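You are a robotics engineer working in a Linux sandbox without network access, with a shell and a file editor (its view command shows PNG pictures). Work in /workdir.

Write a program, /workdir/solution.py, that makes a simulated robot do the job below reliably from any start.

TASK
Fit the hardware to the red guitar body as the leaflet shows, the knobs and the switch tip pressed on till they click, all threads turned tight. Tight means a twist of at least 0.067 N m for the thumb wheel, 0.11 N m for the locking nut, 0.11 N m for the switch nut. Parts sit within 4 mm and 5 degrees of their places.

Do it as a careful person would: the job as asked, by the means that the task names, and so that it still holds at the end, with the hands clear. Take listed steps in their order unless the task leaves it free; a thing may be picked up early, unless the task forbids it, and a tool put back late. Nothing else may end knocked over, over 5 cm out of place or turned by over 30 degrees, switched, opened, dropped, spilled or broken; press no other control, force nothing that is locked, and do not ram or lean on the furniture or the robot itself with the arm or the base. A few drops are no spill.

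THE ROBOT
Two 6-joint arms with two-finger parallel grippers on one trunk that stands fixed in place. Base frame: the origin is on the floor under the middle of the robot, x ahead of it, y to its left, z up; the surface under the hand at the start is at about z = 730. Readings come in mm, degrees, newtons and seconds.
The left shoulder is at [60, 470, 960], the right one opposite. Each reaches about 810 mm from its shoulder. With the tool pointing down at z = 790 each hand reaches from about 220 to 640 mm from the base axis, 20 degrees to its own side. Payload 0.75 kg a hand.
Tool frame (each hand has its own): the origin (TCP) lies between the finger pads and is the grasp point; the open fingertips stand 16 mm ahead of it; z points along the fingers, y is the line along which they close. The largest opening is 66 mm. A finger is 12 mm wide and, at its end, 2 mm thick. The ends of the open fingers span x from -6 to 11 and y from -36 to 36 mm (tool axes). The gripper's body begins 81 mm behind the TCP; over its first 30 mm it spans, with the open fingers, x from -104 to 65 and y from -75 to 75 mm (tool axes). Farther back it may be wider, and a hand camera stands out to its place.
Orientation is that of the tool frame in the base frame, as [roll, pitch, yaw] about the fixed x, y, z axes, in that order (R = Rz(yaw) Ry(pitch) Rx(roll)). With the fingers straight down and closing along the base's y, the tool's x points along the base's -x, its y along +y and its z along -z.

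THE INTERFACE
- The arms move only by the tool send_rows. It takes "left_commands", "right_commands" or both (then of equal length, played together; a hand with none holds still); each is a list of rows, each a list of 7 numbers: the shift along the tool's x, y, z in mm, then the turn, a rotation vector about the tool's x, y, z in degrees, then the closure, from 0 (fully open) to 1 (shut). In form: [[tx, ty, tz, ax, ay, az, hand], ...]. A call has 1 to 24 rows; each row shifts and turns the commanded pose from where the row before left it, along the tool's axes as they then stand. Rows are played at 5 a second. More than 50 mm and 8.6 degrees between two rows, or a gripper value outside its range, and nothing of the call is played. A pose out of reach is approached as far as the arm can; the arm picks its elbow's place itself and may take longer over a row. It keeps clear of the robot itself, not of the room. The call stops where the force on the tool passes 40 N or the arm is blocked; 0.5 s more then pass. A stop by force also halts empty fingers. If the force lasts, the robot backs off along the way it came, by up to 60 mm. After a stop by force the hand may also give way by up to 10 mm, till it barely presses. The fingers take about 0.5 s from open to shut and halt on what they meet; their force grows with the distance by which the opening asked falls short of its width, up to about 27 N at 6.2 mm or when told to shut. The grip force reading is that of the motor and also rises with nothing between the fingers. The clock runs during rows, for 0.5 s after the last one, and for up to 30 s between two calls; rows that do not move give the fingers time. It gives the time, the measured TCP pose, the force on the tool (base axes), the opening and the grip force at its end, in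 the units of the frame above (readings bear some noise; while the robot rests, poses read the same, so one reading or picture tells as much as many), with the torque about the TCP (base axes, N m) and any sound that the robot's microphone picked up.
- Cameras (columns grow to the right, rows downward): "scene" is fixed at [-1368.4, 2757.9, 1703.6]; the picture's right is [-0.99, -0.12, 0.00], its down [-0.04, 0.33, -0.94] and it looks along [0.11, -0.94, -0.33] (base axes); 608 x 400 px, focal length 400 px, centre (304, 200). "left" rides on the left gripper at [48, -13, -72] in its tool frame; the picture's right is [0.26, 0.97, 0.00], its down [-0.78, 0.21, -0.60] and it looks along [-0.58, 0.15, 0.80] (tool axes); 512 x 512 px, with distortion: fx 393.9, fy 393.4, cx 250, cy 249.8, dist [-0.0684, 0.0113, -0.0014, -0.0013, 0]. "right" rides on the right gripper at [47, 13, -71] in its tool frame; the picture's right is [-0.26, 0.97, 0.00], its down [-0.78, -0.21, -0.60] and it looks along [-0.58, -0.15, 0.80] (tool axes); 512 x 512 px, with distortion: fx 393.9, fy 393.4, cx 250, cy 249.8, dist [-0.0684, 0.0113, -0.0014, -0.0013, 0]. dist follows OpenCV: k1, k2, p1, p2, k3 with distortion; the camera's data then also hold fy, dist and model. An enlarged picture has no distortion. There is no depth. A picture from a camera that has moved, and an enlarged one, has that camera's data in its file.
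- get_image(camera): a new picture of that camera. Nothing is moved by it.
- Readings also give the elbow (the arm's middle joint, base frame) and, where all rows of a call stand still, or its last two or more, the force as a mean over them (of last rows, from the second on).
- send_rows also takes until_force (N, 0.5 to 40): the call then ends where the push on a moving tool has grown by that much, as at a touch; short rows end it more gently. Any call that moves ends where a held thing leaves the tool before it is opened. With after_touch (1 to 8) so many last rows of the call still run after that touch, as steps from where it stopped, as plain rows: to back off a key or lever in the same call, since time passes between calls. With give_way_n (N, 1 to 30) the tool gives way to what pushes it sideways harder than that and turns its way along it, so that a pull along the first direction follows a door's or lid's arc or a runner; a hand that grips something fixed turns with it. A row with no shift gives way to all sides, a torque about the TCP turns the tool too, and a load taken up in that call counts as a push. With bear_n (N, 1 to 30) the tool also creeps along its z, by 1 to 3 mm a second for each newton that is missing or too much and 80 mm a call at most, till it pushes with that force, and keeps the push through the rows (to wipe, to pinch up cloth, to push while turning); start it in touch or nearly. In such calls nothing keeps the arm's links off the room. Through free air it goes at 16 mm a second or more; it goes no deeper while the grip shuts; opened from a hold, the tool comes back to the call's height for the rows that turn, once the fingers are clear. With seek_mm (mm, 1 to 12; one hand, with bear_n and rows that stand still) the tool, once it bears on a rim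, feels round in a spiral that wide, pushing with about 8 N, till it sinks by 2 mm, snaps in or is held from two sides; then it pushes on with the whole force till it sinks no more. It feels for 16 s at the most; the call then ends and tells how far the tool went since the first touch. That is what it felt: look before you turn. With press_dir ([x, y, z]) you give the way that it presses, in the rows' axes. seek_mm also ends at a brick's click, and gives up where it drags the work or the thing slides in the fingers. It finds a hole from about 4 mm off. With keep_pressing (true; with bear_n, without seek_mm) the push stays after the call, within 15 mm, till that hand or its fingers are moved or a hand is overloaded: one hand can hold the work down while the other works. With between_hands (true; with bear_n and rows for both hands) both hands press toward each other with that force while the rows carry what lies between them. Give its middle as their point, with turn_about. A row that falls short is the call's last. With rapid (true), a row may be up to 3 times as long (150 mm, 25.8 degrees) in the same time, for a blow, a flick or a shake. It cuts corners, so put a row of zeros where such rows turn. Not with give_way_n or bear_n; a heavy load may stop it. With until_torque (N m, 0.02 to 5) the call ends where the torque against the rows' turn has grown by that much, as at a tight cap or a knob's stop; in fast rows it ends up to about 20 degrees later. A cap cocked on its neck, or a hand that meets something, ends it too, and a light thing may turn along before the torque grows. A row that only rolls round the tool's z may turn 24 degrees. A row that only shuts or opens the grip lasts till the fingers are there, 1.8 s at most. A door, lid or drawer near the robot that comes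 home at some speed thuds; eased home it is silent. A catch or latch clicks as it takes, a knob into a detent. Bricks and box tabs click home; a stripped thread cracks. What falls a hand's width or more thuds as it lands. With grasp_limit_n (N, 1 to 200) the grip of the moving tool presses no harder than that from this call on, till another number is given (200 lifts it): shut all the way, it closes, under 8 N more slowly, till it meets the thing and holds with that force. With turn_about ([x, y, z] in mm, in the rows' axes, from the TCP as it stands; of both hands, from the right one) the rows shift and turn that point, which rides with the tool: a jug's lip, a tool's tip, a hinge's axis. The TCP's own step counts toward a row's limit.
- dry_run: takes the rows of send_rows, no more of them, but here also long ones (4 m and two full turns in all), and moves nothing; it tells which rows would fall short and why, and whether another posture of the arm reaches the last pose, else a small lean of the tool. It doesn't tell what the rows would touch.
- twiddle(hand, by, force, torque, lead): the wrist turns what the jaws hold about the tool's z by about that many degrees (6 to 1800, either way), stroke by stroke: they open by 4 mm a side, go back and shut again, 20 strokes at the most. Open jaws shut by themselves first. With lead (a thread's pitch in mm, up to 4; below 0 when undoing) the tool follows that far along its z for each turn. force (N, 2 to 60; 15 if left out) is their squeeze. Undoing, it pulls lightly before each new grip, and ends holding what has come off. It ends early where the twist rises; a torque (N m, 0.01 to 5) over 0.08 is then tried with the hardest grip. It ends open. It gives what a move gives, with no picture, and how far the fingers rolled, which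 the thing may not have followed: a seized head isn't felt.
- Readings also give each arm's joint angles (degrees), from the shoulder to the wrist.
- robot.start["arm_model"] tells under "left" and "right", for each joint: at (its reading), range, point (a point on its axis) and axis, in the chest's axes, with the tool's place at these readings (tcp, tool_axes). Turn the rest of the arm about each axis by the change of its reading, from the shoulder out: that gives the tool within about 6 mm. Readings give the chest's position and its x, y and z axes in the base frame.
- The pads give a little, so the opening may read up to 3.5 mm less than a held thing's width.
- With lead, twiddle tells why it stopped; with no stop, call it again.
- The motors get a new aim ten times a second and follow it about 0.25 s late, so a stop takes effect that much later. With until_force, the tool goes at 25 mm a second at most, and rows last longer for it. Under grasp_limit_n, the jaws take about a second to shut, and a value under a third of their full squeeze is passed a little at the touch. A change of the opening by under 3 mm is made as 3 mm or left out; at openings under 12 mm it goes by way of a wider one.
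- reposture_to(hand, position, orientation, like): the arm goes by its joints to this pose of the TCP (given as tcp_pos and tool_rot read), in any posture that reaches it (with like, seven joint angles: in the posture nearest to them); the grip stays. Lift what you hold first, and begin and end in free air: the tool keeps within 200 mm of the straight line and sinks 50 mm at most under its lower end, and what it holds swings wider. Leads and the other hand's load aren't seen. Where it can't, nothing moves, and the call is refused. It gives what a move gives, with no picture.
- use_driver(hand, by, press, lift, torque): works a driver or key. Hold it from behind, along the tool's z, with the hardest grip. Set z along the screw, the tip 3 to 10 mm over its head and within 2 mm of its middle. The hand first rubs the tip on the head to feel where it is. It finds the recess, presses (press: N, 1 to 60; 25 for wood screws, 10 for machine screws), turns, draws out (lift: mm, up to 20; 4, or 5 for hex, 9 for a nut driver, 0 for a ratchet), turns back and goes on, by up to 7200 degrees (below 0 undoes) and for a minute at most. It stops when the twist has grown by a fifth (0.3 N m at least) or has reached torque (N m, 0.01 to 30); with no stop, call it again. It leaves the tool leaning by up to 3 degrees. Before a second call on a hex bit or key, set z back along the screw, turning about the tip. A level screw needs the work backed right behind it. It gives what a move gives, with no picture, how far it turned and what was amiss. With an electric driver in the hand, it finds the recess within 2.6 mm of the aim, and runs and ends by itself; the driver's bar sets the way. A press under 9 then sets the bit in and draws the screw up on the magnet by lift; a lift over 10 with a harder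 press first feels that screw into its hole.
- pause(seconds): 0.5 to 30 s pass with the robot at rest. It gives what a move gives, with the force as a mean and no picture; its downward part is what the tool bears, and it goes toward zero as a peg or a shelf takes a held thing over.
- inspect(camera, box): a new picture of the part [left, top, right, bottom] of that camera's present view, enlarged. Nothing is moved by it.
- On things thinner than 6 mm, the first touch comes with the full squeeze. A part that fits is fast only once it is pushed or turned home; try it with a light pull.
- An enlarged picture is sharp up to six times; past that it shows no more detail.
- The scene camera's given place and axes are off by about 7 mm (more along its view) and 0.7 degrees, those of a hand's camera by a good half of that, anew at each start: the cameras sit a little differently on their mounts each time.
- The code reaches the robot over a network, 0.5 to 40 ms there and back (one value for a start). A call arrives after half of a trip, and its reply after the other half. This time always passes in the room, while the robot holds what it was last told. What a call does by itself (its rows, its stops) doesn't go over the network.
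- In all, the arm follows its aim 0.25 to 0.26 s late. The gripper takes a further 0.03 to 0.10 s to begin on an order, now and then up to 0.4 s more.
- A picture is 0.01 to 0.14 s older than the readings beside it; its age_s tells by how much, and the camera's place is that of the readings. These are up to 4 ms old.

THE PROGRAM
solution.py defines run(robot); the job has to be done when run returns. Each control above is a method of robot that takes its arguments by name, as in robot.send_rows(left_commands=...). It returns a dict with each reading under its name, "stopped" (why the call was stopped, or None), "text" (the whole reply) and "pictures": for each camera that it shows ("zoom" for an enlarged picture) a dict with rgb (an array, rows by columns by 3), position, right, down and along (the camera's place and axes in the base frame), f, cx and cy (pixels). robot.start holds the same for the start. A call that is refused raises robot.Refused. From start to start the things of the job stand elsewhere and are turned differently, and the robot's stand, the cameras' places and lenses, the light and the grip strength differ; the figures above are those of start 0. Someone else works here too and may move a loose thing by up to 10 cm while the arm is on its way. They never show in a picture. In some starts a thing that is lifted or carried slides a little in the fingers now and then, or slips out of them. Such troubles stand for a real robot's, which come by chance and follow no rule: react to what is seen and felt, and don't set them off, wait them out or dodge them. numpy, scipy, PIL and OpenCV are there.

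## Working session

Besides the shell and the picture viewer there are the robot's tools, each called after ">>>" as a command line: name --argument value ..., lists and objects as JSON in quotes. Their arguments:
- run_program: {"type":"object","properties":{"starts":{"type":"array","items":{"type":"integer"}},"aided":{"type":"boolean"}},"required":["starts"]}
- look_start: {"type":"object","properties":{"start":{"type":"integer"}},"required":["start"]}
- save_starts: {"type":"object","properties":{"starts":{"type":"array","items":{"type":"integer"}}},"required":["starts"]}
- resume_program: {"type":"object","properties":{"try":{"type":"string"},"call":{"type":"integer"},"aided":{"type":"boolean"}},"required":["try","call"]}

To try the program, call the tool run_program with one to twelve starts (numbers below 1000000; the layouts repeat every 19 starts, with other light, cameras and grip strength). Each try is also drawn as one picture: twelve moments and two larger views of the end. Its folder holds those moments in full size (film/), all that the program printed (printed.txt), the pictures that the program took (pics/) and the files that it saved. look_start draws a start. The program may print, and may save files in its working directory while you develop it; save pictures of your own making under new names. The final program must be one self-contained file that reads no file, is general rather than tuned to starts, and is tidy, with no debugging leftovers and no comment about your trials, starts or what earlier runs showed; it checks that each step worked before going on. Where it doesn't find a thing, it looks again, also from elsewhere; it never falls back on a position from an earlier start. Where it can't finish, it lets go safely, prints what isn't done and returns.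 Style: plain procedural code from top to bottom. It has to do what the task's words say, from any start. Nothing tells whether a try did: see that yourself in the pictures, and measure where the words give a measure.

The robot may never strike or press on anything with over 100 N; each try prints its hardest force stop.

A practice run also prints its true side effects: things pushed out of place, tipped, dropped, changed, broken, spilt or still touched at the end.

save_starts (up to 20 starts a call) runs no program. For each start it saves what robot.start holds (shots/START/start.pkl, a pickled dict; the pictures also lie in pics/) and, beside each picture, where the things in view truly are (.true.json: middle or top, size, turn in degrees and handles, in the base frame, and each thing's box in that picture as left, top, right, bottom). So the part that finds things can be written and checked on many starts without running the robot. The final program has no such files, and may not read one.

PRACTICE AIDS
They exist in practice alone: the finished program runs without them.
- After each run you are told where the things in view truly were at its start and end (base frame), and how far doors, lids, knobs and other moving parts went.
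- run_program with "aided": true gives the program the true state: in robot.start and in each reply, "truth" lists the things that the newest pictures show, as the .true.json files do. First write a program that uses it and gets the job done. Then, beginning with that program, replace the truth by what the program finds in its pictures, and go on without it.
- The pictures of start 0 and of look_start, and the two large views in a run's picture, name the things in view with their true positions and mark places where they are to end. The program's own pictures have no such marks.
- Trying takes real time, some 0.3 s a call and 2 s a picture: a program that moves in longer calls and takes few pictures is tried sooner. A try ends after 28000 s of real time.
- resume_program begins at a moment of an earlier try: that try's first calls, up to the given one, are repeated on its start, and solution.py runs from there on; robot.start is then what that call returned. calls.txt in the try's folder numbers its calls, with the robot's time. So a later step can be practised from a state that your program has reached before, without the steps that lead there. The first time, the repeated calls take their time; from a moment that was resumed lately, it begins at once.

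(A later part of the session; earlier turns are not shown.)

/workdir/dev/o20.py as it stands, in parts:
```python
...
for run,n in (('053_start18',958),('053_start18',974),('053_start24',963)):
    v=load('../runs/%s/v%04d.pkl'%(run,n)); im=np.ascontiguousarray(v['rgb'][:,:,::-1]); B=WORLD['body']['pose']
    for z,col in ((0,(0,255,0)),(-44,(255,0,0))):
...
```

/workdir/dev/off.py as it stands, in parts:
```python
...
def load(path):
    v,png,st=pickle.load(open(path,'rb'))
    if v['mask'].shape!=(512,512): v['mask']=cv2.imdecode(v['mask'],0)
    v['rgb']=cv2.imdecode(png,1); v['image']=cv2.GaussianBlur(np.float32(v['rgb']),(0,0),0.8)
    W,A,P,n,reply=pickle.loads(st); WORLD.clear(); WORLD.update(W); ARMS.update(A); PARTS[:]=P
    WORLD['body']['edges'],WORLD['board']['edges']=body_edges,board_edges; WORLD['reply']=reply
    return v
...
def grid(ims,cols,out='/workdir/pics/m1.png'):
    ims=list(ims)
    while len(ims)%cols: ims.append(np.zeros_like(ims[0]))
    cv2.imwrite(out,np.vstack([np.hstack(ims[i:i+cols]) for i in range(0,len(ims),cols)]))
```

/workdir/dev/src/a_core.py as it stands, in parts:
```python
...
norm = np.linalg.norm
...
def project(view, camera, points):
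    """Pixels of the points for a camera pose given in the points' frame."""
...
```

```bash
cd /workdir/dev; python3 - <<'EOF'
import pickle,numpy as np
np.set_printoptions(precision=1,suppress=True)
R=pickle.load(open('/workdir/dev/hold.pkl','rb'))
# cases where the loose fit would be taken; offset relative to the median of the good views of that run and kind
for r in R:
    run,n,k,s0,s1,g,p0,p1,t=r
    rnd=k in('locking nut','switch nut','switch tip','switch washer','thumb wheel','tone knob','volume knob')
    if s0<(0.6 if rnd else 0.75) and s1>s0+0.12 and s1>0.6:
        good=[q[6][0] for q in R if q[0]==run and q[2]==k and q[3]>0.6 and abs(q[1]-n)<40]
        b=np.median(good,0) if good else np.zeros(3)
        print(run[2:].replace('_start','/'),n,k[:9],'%.2f>%.2f'%(s0,s1),'old',g[0]-b,'%.0f'%g[1],'new',p1[0]-b,'%.0f'%p1[1],'true',t,'' if good else '?')
EOF
```

```text
0/11 271 bridge 0.56>0.87 old [0.1 1.5 3.7] 0 new [-1.6  1.4 -1. ] 2 true 1 
0/11 273 bridge 0.45>0.93 old [0.3 1.9 3.6] 2 new [-0.9  0.1  0.4] 3 true 2 
0/11 669 open-coil 0.15>0.97 old [1.4 0.1 4.2] 0 new [ 0.6 -1.1 -0.2] 0 true 1 
0/11 671 open-coil 0.17>0.97 old [ 2.2 -0.1  5.6] 1 new [ 0.8 -0.4  1.1] 2 true 2 
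0/11 673 open-coil 0.19>0.97 old [ 3.2 -0.5  5.9] 1 new [ 1.7 -0.8  1.5] 2 true 2 
0/11 682 open-coil 0.22>0.98 old [ 5.1 -0.4  5.5] 2 new [ 1.7 -1.1  0.8] 8 true 9 
0/11 685 open-coil 0.23>0.98 old [4.3 0.5 5.6] 2 new [ 1.  -0.2  0.8] 9 true 9 
0/11 694 open-coil 0.23>0.97 old [3.5 1.6 3.7] 1 new [ 0.3  0.9 -0.8] 8 true 9 ?
0/11 697 open-coil 0.23>0.97 old [3.4 2.  3.5] 1 new [ 0.2  1.3 -1.1] 9 true 9 ?
0/11 706 open-coil 0.24>0.98 old [3.5 1.8 3.8] 2 new [ 0.2  1.2 -0.7] 8 true 9 ?
0/11 709 open-coil 0.23>0.98 old [3.4 1.8 4.3] 1 new [ 0.1  1.1 -0.2] 9 true 9 ?
0/11 716 open-coil 0.24>0.98 old [3.6 1.2 3.6] 2 new [ 0.3  0.5 -0.9] 9 true 9 ?
0/11 719 open-coil 0.24>0.98 old [3.  1.2 4. ] 2 new [-0.3  0.5 -0.6] 9 true 9 ?
0/11 730 open-coil 0.24>0.97 old [3.8 1.1 3.6] 1 new [ 0.5  0.4 -0.8] 9 true 9 ?
0/11 733 open-coil 0.25>0.98 old [3.2 2.  3.6] 1 new [-0.1  1.4 -0.8] 8 true 9 ?
0/11 743 open-coil 0.24>0.98 old [3.4 1.3 3.6] 2 new [ 0.1  0.6 -0.8] 8 true 9 ?
0/11 746 open-coil 0.24>0.97 old [3.1 1.5 3.1] 1 new [-0.2  0.8 -1.3] 9 true 9 ?
0/11 754 open-coil 0.25>0.98 old [3.4 0.  4.1] 2 new [ 0.1 -0.7 -0.2] 8 true 9 
0/11 757 open-coil 0.23>0.98 old [ 3.3 -0.2  4.1] 1 new [-0.1 -0.9 -0.2] 9 true 9 
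0/11 764 open-coil 0.24>0.98 old [ 3.4 -0.   4.3] 2 new [-0.1 -0.7  0. ] 9 true 9 
0/11 767 open-coil 0.27>0.98 old [1.6 2.6 3.3] 2 new [-0.4 -0.5 -1. ] 10 true 10 
0/11 850 covered p 0.60>0.87 old [-0.1  1.2  0.5] 0 new [-0.1  0.8 -2.8] 1 true 1 
0/11 932 pickup ri 0.74>0.90 old [-0.3 -0.4 -1. ] 3 new [-0.5 -0.3 -0.4] 2 true 2 
0/14 320 bridge 0.72>0.90 old [0.8 1.9 4.1] 1 new [0.1 0.5 1.7] 1 true 1 
0/14 356 tailpiece 0.56>0.88 old [ 7.8 -5.   0.2] 0 new [ 6.7 -5.1 -3.4] 0 true 1 
0/14 358 tailpiece 0.51>0.85 old [2.1 0.9 1.9] 2 new [ 1.9  0.7 -3.3] 3 true 2 
0/14 881 pickup ri 0.50>0.76 old [-3.1 -5.5 -1.1] 1 new [-4.5 -5.5 -2.5] 0 true 1 
0/14 1349 switch ti 0.55>0.70 old [ 1.5  2.1 -0.9] 1 new [-0.9 -0.7  3.2] 21 true 32 
0/15 666 open-coil 0.66>0.97 old [ 0.2  0.4 -1.2] 1 new [ 0.  -0.   0.5] 0 true 1 
0/15 785 pickup ri 0.48>0.68 old [-1.3 -1.5  0.2] 0 new [-2.6 -1.7 -1.3] 0 true 0 
0/15 787 pickup ri 0.54>0.82 old [2.3 1.7 2.2] 2 new [1.  1.5 0.7] 2 true 2 
0/15 1171 switch ti 0.58>0.82 old [0.7 0.  0.2] 1 new [ 0.5 -0.6  0.2] 26 true 26 
0/17 332 tailpiece 0.48>0.79 old [-0.4  2.   6.3] 1 new [-1.5  2.4  2.4] 0 true 0 
0/17 334 tailpiece 0.70>0.88 old [ 4.3 -5.   0.4] 3 new [ 0.3 -0.3  1.1] 4 true 4 
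0/17 375 tailpiece 0.52>0.95 old [-2.   0.6  4.1] 1 new [-2.7 -0.6 -0.4] 0 true 1 
0/17 377 tailpiece 0.50>0.92 old [-1.  -1.   4.8] 1 new [-1.9 -1.4 -0.1] 2 true 2 
0/17 379 tailpiece 0.56>0.94 old [-0.3 -0.9  4.5] 1 new [-2.5 -1.4  0.4] 2 true 2 
0/17 387 tailpiece 0.57>0.99 old [-4.3 -0.6  3.4] 1 new [-6.3 -1.  -0.5] 1 true 1 
0/17 390 tailpiece 0.57>0.97 old [-4.2 -1.2  3.7] 1 new [-5.4 -1.4 -0.5] 0 true 1 
0/17 398 tailpiece 0.53>1.00 old [-4.4 -0.6  2.8] 1 new [-6.4 -1.  -1.2] 1 true 1 
0/17 401 tailpiece 0.52>0.97 old [-4.4 -0.8  3.1] 1 new [-5.6 -1.1 -1.2] 0 true 1 
0/17 411 tailpiece 0.64>0.94 old [-1.7 -0.1 -0.8] 1 new [-5.9 -0.9 -1.8] 1 true 1 
0/17 414 tailpiece 0.64>0.97 old [-0.8 -0.3 -0.4] 1 new [-5.8 -1.2 -1. ] 0 true 1 
0/17 422 tailpiece 0.64>0.94 old [ 0.1 -0.2  0.5] 1 new [-6.2 -1.3  0. ] 0 true 1 
0/17 425 tailpiece 0.65>0.96 old [-0.3  0.   0. ] 1 new [-6.4 -1.1 -0.6] 1 true 1 
0/17 431 tailpiece 0.68>0.97 old [ 0.3 -0.5  0.3] 1 new [-5.9 -1.6 -0.1] 0 true 1 
0/17 434 tailpiece 0.61>0.97 old [-0.  -0.5 -0.2] 1 new [-6.2 -1.6 -0.7] 1 true 2 
0/17 442 tailpiece 0.62>0.97 old [0.5 0.1 0.2] 1 new [-5.7 -1.  -0.3] 1 true 1 
0/17 445 tailpiece 0.62>0.96 old [-0.4  0.1 -0.6] 1 new [-6.4 -1.  -1.1] 1 true 2 
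0/17 453 tailpiece 0.62>0.97 old [1.  0.1 0.3] 1 new [-5.2 -1.  -0.1] 0 true 1 
0/17 456 tailpiece 0.61>0.97 old [-0.5 -0.  -0.7] 1 new [-6.4 -1.1 -1.2] 1 true 2 
0/17 463 tailpiece 0.66>0.93 old [0.1 0.1 0.3] 2 new [-6.2 -1.1 -0.2] 1 true 1 
0/17 466 tailpiece 0.62>0.97 old [-2.6  4.7  0.1] 1 new [-6.2 -0.7 -0.6] 1 true 1 
0/17 903 pickup ri 0.63>0.79 old [-0.1 -0.9 -0.3] 1 new [-0.4 -0.5  0.8] 0 true 1 
0/2 302 bridge 0.67>0.95 old [0.8 1.6 4.7] 0 new [-0.   0.2  1.2] 0 true 1 
0/2 739 covered p 0.74>0.93 old [ 0.  -0.4 -3.6] 1 new [ 0.7  0.6 -1.3] 0 true 1 
0/2 741 covered p 0.66>0.97 old [ 1.4 -0.2  1.3] 2 new [ 0.8 -0.2 -1.2] 1 true 1 
0/2 868 switch nu 0.51>0.64 old [1.9 0.1 0.8] 0 new [ 2.4 -0.1 -1.6] 0 true 0 
0/3 298 bridge 0.61>0.93 old [-1.5 -0.5 -1.1] 1 new [-0.3  0.9 -0.4] 2 true 0 
0/3 358 tailpiece 0.43>0.98 old [-0.5  1.   5.6] 0 new [-1.5 -0.5  1.3] 0 true 1 
0/3 360 tailpiece 0.47>0.99 old [0.5 0.4 5.6] 1 new [-1.4  0.2  1.4] 2 true 2 
0/3 362 tailpiece 0.43>1.00 old [1.  0.4 5.7] 1 new [-0.8  0.1  1.5] 2 true 2 
0/3 380 tailpiece 0.51>0.80 old [2.  1.  2.8] 1 new [ 0.4  0.8 -1.4] 1 true 1 
0/3 383 tailpiece 0.47>0.97 old [1.7 0.5 3.5] 1 new [-0.1  0.3 -0.7] 1 true 1 
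0/3 397 tailpiece 0.61>0.81 old [0.9 0.3 0.1] 1 new [-1.4 -0.2 -1.3] 2 true 1 
3/12 658 locking n 0.26>0.86 old [ 1.6  2.7 -3.6] 3 new [0.4 1.3 0.1] 3 true 3 
3/20 598 locking n 0.50>1.00 old [ 0.2 -0.1 -0.3] 1 new [ 2.8  2.9 -5.4] 1 true 6 
3/23 818 switch wa 0.52>0.65 old [ 0.6 -0.1 -1.1] 0 new [ 0.5 -0.1 -0.2] 1 true 1 
3/23 862 pickup ri 0.60>0.74 old [ 0.6 -0.5 -0.6] 1 new [ 0.  -0.   1.4] 1 true 1 
3/23 1219 switch ti 0.52>0.75 old [-0.3  0.  -0.5] 1 new [-0.8 -0.2 -2.6] 25 true 1 
3/24 748 covered p 0.66>0.94 old [1.4 0.5 2.3] 2 new [0.5 0.4 0.1] 1 true 1 
3/26 1116 switch ti 0.55>0.75 old [0.3 0.7 0.2] 1 new [-1.2 -0.2  2.9] 4 true 4 
3/27 275 bridge 0.68>0.89 old [-0.6  0.2  2. ] 2 new [-0.7 -0.   0.8] 2 true 2 
3/27 515 locking n 0.27>1.00 old [2.6 2.9 4.2] 0 new [ 2.1  2.7 -1.3] 0 true 1 
3/32 811 switch nu 0.49>0.70 old [-1.1 -2.3  1.2] 0 new [ 0.1 -2.4 -1. ] 0 true 0 
```

```bash
cd /workdir/dev; sed -n 1,400p src/a_core.py | awk 'NR>12' | grep -v '^$' | sed -n '1,12p;58,260p'
```

```text
HANDS = ("left", "right")
OTHER = {"left": "right", "right": "left"}
SHOULDER = {"left": np.array([60.0, 470.0]), "right": np.array([60.0, -470.0])}
FULL_OPENING = 66.0
FINGER_END = 15.6
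BENCH_Z, BOARD_Z, BODY_Z = 730.0, 739.0, 778.0
WALL_Y = -650.0
GRIPPER_CORNERS = [(x, y, -96) for x in (-104, 65) for y in (-75, 75)]
# ------------------------------------------------------------------ poses
def spin(vector):
    return Rotation.from_rotvec(vector, degrees=True).as_matrix()
def frame(rotation, place):
    return edge_rows([x, y, z] + radius * out, np.cross([0, 0, 1], out), out, colour)
def segment(a, b, outward, colour, count):
    a, b = np.asarray(a, float), np.asarray(b, float)
    t = (np.arange(count)[:, None] + 0.5) / count
    return edge_rows(a + t * (b - a), (b - a) / norm(b - a), np.asarray(outward, float), colour)
def polygon(corners, z, colour, pitch):
    """Edges of a level polygon whose corners run anticlockwise."""
    corners = np.c_[corners, np.full(len(corners), z)]
    sides = np.roll(corners, -1, 0) - corners
    return np.vstack([segment(a, a + d, np.array([d[1], -d[0], 0]) / norm(d), colour,
                              max(2, int(norm(d) / pitch))) for a, d in zip(corners, sides)])
def rectangle(half_x, half_y, z, colour, pitch=3.0, y=0.0, corner=0.0):
    rows = polygon([[-half_x, y - half_y], [half_x, y - half_y], [half_x, y + half_y],
                    [-half_x, y + half_y]], z, colour, pitch)
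    return rows[(np.abs(rows[:, 0]) < half_x - corner) | (np.abs(rows[:, 1] - y) < half_y - corner)
                | (corner == 0)]
def flanks(eye, x, y, radius, low, high, colour, count):
    """The two sides of an upright cylinder as the eye sees them."""
    toward = eye[:2] - [x, y]
    swing = np.arccos(min(radius / norm(toward), 1.0))
    rows = []
    for a in np.arctan2(toward[1], toward[0]) + np.array([-swing, swing]):
        out = np.array([np.cos(a), np.sin(a), 0])
        foot = [x, y, 0] + radius * out
        rows.append(segment(foot + [0, 0, low], foot + [0, 0, high], out, colour, count))
    return np.vstack(rows)
def clear_of(rows, eye, x, y, radius, low, high):
    """The rows that neither hide behind an upright cylinder nor stand in front of it."""
    ray = rows[:, :3] - eye
    fall = np.minimum(ray[:, 2], -1e-6)
    start = eye[:2] - [x, y]
    t = -(ray[:, :2] @ start) / np.maximum((ray[:, :2] ** 2).sum(1), 1e-9)
    t = np.clip(t, (high - eye[2]) / fall, (low - eye[2]) / fall)
    return rows[norm(start + t[:, None] * ray[:, :2], axis=1) > radius]
def far_side(rows, eye, least=0.0):
    """The rows whose outside faces away from the eye."""
    away = rows[:, :2] - eye[:2]
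    return rows[(rows[:, 6:8] * away).sum(1) > least * norm(away, axis=1)]
def moved(rows, pose):
    ways = (rows[:, 3:9].reshape(-1, 3) @ pose[:3, :3].T).reshape(-1, 6)
    return np.hstack([apply(pose, rows[:, :3]), ways, rows[:, 9:]])
def hollow(rows):
    """The same edges around a hole."""
    return rows * np.repeat([1, 1, -1, 1], 3)
def skyline(rows, eye, low):
    """The outline of an upright prism: its top edge behind, its lower edge in front."""
    rows = rows.copy()
    rows[(rows[:, 6:8] * (eye[:2] - rows[:, :2])).sum(1) > 0, 2] = low
    return rows
def turned_outline(eye, profile, colour):
    """The outline of a convex round thing, given as (radius, height) pairs."""
    points = np.vstack([circle(0, 0, z, radius, colour, 36)[:, :3] for radius, z in profile])
    cast = (points[:, :2] - eye[:2]) / (eye[2] - points[:, 2:])
    ring = points[cv2.convexHull(np.float32(cast), returnPoints=False)[:, 0]]
    middle = points.mean(0)
    return np.vstack([segment(a, b, (a + b) / 2 - middle, colour, int(norm(b - a) / 1.5) + 1)
                      for a, b in zip(ring, np.roll(ring, -1, 0))])
# ------------------------------------------------------------------ finding models in pictures
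def project(view, camera, points):
    """Pixels of the points for a camera pose given in the points' frame."""
    p = (points - camera[:3, 3]) @ camera[:3, :3]
    depth = np.maximum(p[..., 2], 1e-3)
    x, y = p[..., 0] / depth, p[..., 1] / depth
    k1, k2, p1, p2, k3 = view["dist"]
    r2 = np.minimum(x * x + y * y, 2.0)
    k = 1 + r2 * (k1 + r2 * (k2 + r2 * k3))
    u = x * k + 2 * p1 * x * y + p2 * (r2 + 2 * x * x)
    v = y * k + p1 * (r2 + 2 * y * y) + 2 * p2 * x * y
    return np.stack([view["cx"] + view["f"] * u, view["cy"] + view["fy"] * v], -1)
def in_sight(view, camera, points):
    p = (points - camera[:3, 3]) @ camera[:3, :3]
    pixels = project(view, camera, points)
    ok = (np.abs(p[..., :2]).max(-1) < p[..., 2]) & (pixels > 4).all(-1) & (pixels < 507).all(-1)
    at = np.clip(pixels, 0, 511).astype(int)
    return ok & (view["mask"][at[..., 1], at[..., 0]] == 0)
def sample(image, pixels):
    pixels = np.clip(pixels, -1e4, 1e4).astype(np.float32)
    return cv2.remap(image, pixels[..., 0], pixels[..., 1], cv2.INTER_LINEAR,
                     borderMode=cv2.BORDER_REPLICATE)
def edge_normals(view, camera, rows):
    pixels = project(view, camera, rows[:, :3])
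    along = project(view, camera, rows[:, :3] + 0.1 * rows[:, 3:6]) - pixels
    out = project(view, camera, rows[:, :3] + 0.1 * rows[:, 6:9]) - pixels
    normals = along[:, ::-1] * [1, -1] / (norm(along, axis=1)[:, None] + 1e-12)
    return pixels, normals * np.where((normals * out).sum(1) < 0, -1, 1)[:, None]
def nearest_edges(view, rows, pixels, normals, reach):
    """For each row the offset along its normal to the best edge, and whether there is one."""
    steps = np.arange(-reach - 1, reach + 1.01, 0.5)
    profile = sample(view["image"], pixels[:, None] + steps[None, :, None] * normals[:, None])
    fall = profile[:, :-2] - profile[:, 2:]
    colour = rows[:, None, 9:]
    fall = np.where(colour.any(-1), (fall * colour).sum(-1), np.sqrt((fall ** 2).mean(-1)))
    steps, middle = steps[2:-2], fall[:, 1:-1]
    peaks = (middle >= fall[:, :-2]) & (middle > fall[:, 2:]) & (middle > 3.0)
    merit = np.where(peaks, middle * np.exp(-0.5 * (steps / reach) ** 2), 0)
    i, j = np.arange(len(rows)), merit.argmax(1)
    a, b, c = fall[i, j], fall[i, j + 1], fall[i, j + 2]
    offsets = steps[j] + 0.5 * np.clip(0.5 * (a - c) / np.minimum(a - 2 * b + c, -1e-6), -1, 1)
    return offsets, merit[i, j] > 0
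def fit(view, model, guess, spread, reaches=(7, 5, 3, 2, 2)):
    """Moves a model onto the picture's edges; `spread` is how far off the guess may be.
    Gives the pose, its information matrix, the count of rows in sight and the share that match.
    """
    pose, prior = guess, np.diag(1 / np.asarray(spread, float) ** 2)
    for reach in reaches:
        camera = inv(pose) @ view["camera"]
        rows = model(camera[:3, 3])
        rows = rows[in_sight(view, camera, rows[:, :3])]
        if len(rows) < 6:
            return {"pose": guess, "information": np.zeros((6, 6)), "count": 0, "share": 0.0}
        pixels, normals = edge_normals(view, camera, rows)
        offsets, found = nearest_edges(view, rows, pixels, normals, reach)
        goals = pixels + offsets[:, None] * normals
        def misses(at):
            return ((project(view, inv(at) @ view["camera"], rows[:, :3]) - goals) * normals).sum(1)
        for _ in range(3):
            miss = misses(pose)
            slope = np.array([misses(nudge(pose, 0.01 * e)) - miss for e in np.eye(6)]).T / 0.01
            weight = found / (1 + (miss / (0.3 * reach)) ** 2)
            information = (slope.T * weight) @ slope
            pull = slope.T @ (weight * miss) + prior @ difference(guess, pose)
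            pose = nudge(pose, -np.linalg.solve(information + prior, pull))
    share = np.mean(found & (np.abs(misses(pose)) < 1.2))
    return {"pose": pose, "information": information, "count": len(rows), "share": share}
def scan(view, rows, around, reach, turns, cell, keep=1):
    """Slides and turns a flat model over the plane of `around`; gives the best (score, pose)s."""
    height = np.median(rows[:, 2])
    margin = int(norm(rows[:, :2], axis=1).max() / cell) + 2
    span = int(reach / cell)
    ticks = np.arange(-span - margin, span + margin + 0.6, 0.5) * cell - cell / 4
    grid = np.stack([*np.meshgrid(ticks, ticks, indexing="ij"), np.full([len(ticks)] * 2, height)], -1)
    camera = inv(around) @ view["camera"]
    blur = max(0.3, 0.3 * cell * view["f"] / norm(camera[:3, 3]))
    top = sample(cv2.GaussianBlur(view["image"], (0, 0), blur), project(view, camera, grid))
    size = (len(ticks) // 2,) * 2
    top = cv2.GaussianBlur(cv2.resize(top, size, interpolation=cv2.INTER_AREA), (0, 0), 0.6)
    seen = cv2.resize(np.float32(in_sight(view, camera, grid)), size, interpolation=cv2.INTER_AREA)
    seen = cv2.erode(np.float32(seen > 0.99), np.ones((3, 3)))
    slope = [cv2.Sobel(top, -1, 0, 1) / 8, cv2.Sobel(top, -1, 1, 0) / 8]
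    scale = seen / (np.sqrt((slope[0] ** 2 + slope[1] ** 2).mean(-1)) + 4)
    maps, best = {}, []
    for turn in turns:
        turned = spin([0, 0, turn])[:2, :2]
        cells = np.round(rows[:, :2] @ turned.T / cell).astype(int) + margin
        ways = np.round((np.degrees(np.arctan2(rows[:, 7], rows[:, 6])) + turn) / 15).astype(int) % 24
        score = np.zeros((2 * span + 1,) * 2, np.float32)
        for (i, j), way, colour in zip(cells, ways, rows[:, 9:]):
            key = (way, *colour)
            if key not in maps:
                a = np.radians(15 * way)
                fall = -(slope[0] * np.cos(a) + slope[1] * np.sin(a))
                across = np.sqrt(((slope[1] * np.cos(a) - slope[0] * np.sin(a)) ** 2).mean(-1))
                fall = fall @ colour if colour.any() else np.sqrt((fall ** 2).mean(-1))
                maps[key] = np.float32((fall - 0.7 * across) * scale)
            score += maps[key][i:i + 2 * span + 1, j:j + 2 * span + 1]
        for _ in range(keep):
            i, j = np.unravel_index(score.argmax(), score.shape)
            best.append((score[i, j] / len(rows), (i - span) * cell, (j - span) * cell, turn))
            cv2.circle(score, (int(j), int(i)), int(8 / cell), -1e6, -1)
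    chosen = []
    for found in sorted(best, reverse=True):
        if all(np.hypot(found[1] - c[1], found[2] - c[2]) > 8 for c in chosen):
            chosen.append(found)
    return [(score, around @ level(x, y, 0, turn)) for score, x, y, turn in chosen[:keep]]
```

```bash
cd /workdir/dev; cat > o21.py <<'EOF'
from off import *
import sys
# zoom on the truth box of a named thing: run:n:name
ims=[]
for a in sys.argv[1:]:
    run,ns,name=a.split(':')
    for n in ns.split(','):
        v=load('../runs/%s/v%04d.pkl'%(run,int(n)))
        T=[t for t in v['truth'] if name in t['name']]; t=max(T,key=lambda t:t.get('tilt') or 0)
        b=[x for k,x in t.items() if 'box' in k][0]; c=np.array([b[0]+b[2],b[1]+b[3]])//2; h=int(min(max(b[2]-b[0],b[3]-b[1])*0.65+6,255)); c=np.clip(c,h,512-h).astype(int)
        im=cv2.resize(v['rgb'][c[1]-h:c[1]+h,c[0]-h:c[0]+h,::-1],(384,384),interpolation=cv2.INTER_CUBIC); cv2.putText(im,'%s %s t%s'%(run[4:],n,t.get('tilt')),(4,14),0,.5,(255,0,255),1); ims.append(im)
grid(ims,min(4,len(ims)))
EOF
python3 - <<'EOF'
from off import *
v=load('../runs/053_start14/v0294.pkl'); print([t for t in v['truth'] if 'bridge' in t['name']])
v=load('../runs/053_start27/v0520.pkl'); print([t for t in v['truth'] if 'locking' in t['name']])
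EOF
python3 o21.py 053_start14:292,294,300,302:bridge 053_start27:518,520:locking 053_start19:315,313:tailpiece 053_start35:707,709:covered 053_start24:677:open 053_start20:504:locking
```

```text
[{'name': 'guitar bridge', 'centre': [640.0, 263.0, 736.0], 'size': [13.0, 87.0, 12.0], 'yaw': 93.0, 'tilt': 90, 'foot_top_z': [730.0, 743.0]}]
[{'name': 'locking nut', 'centre': [388.0, 0.0, 801.0], 'size': [17.0, 17.0, 14.0], 'yaw': -63.0, 'tilt': 1, 'foot_top_z': [794.0, 808.0]}, {'name': 'locking nut', 'centre': [414.0, -246.0, 774.0], 'size': [17.0, 17.0, 14.0], 'yaw': -79.0, 'tilt': 91, 'foot_top_z': [764.0, 784.0]}]Traceback (most recent call last):
  File "/workdir/dev/o21.py", line 10, in <module>
    b=[x for k,x in t.items() if 'box' in k][0]; c=np.array([b[0]+b[2],b[1]+b[3]])//2; h=int(min(max(b[2]-b[0],b[3]-b[1])*0.65+6,255)); c=np.clip(c,h,512-h).astype(int)
      ~~~~~~~~~~~~~~~~~~~~~~~~~~~~~~~~~~~~~~^^^
IndexError: list index out of range
```

View /workdir/pics/m1.png

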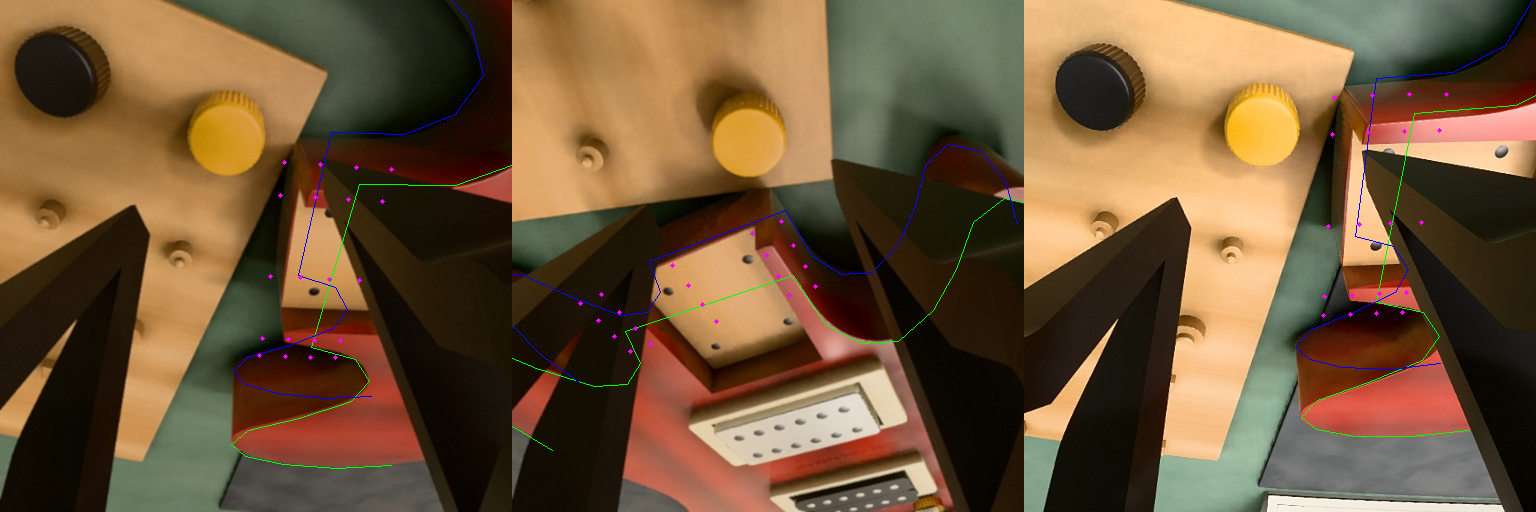

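```bash
cd /workdir/dev; cat > o21.py <<'EOF'
from off import *
import sys
# zoom on a named thing: run:n,n:name
ims=[]
for a in sys.argv[1:]:
    run,ns,name=a.split(':')
    for n in ns.split(','):
        v=load('../runs/%s/v%04d.pkl'%(run,int(n)))
        T=[t for t in v['truth'] if name in t['name']]
        if not T: continue
        t=max(T,key=lambda t:t.get('tilt') or 0); p=np.array(t['centre'])
        c=project(v,v['camera'],p); h=int(min((max(t['size'])*0.5+16)*394/norm(p-v['camera'][:3,3]),255)); c=np.clip(c,h,512-h).astype(int)
        im=cv2.resize(v['rgb'][c[1]-h:c[1]+h,c[0]-h:c[0]+h,::-1],(384,384),interpolation=cv2.INTER_CUBIC); cv2.putText(im,'%s %s t%s'%(run[4:],n,t.get('tilt')),(4,14),0,.5,(255,0,255),1); ims.append(im)
grid(ims,min(4,len(ims)))
EOF
rm ../pics/m1.png; python3 o21.py 053_start14:292,294,300,302:bridge 053_start27:518,520:locking 053_start19:315,313:tailpiece 053_start35:707,709:covered 053_start24:677:open 053_start20:504:locking && echo ok
```

```text
ok
```

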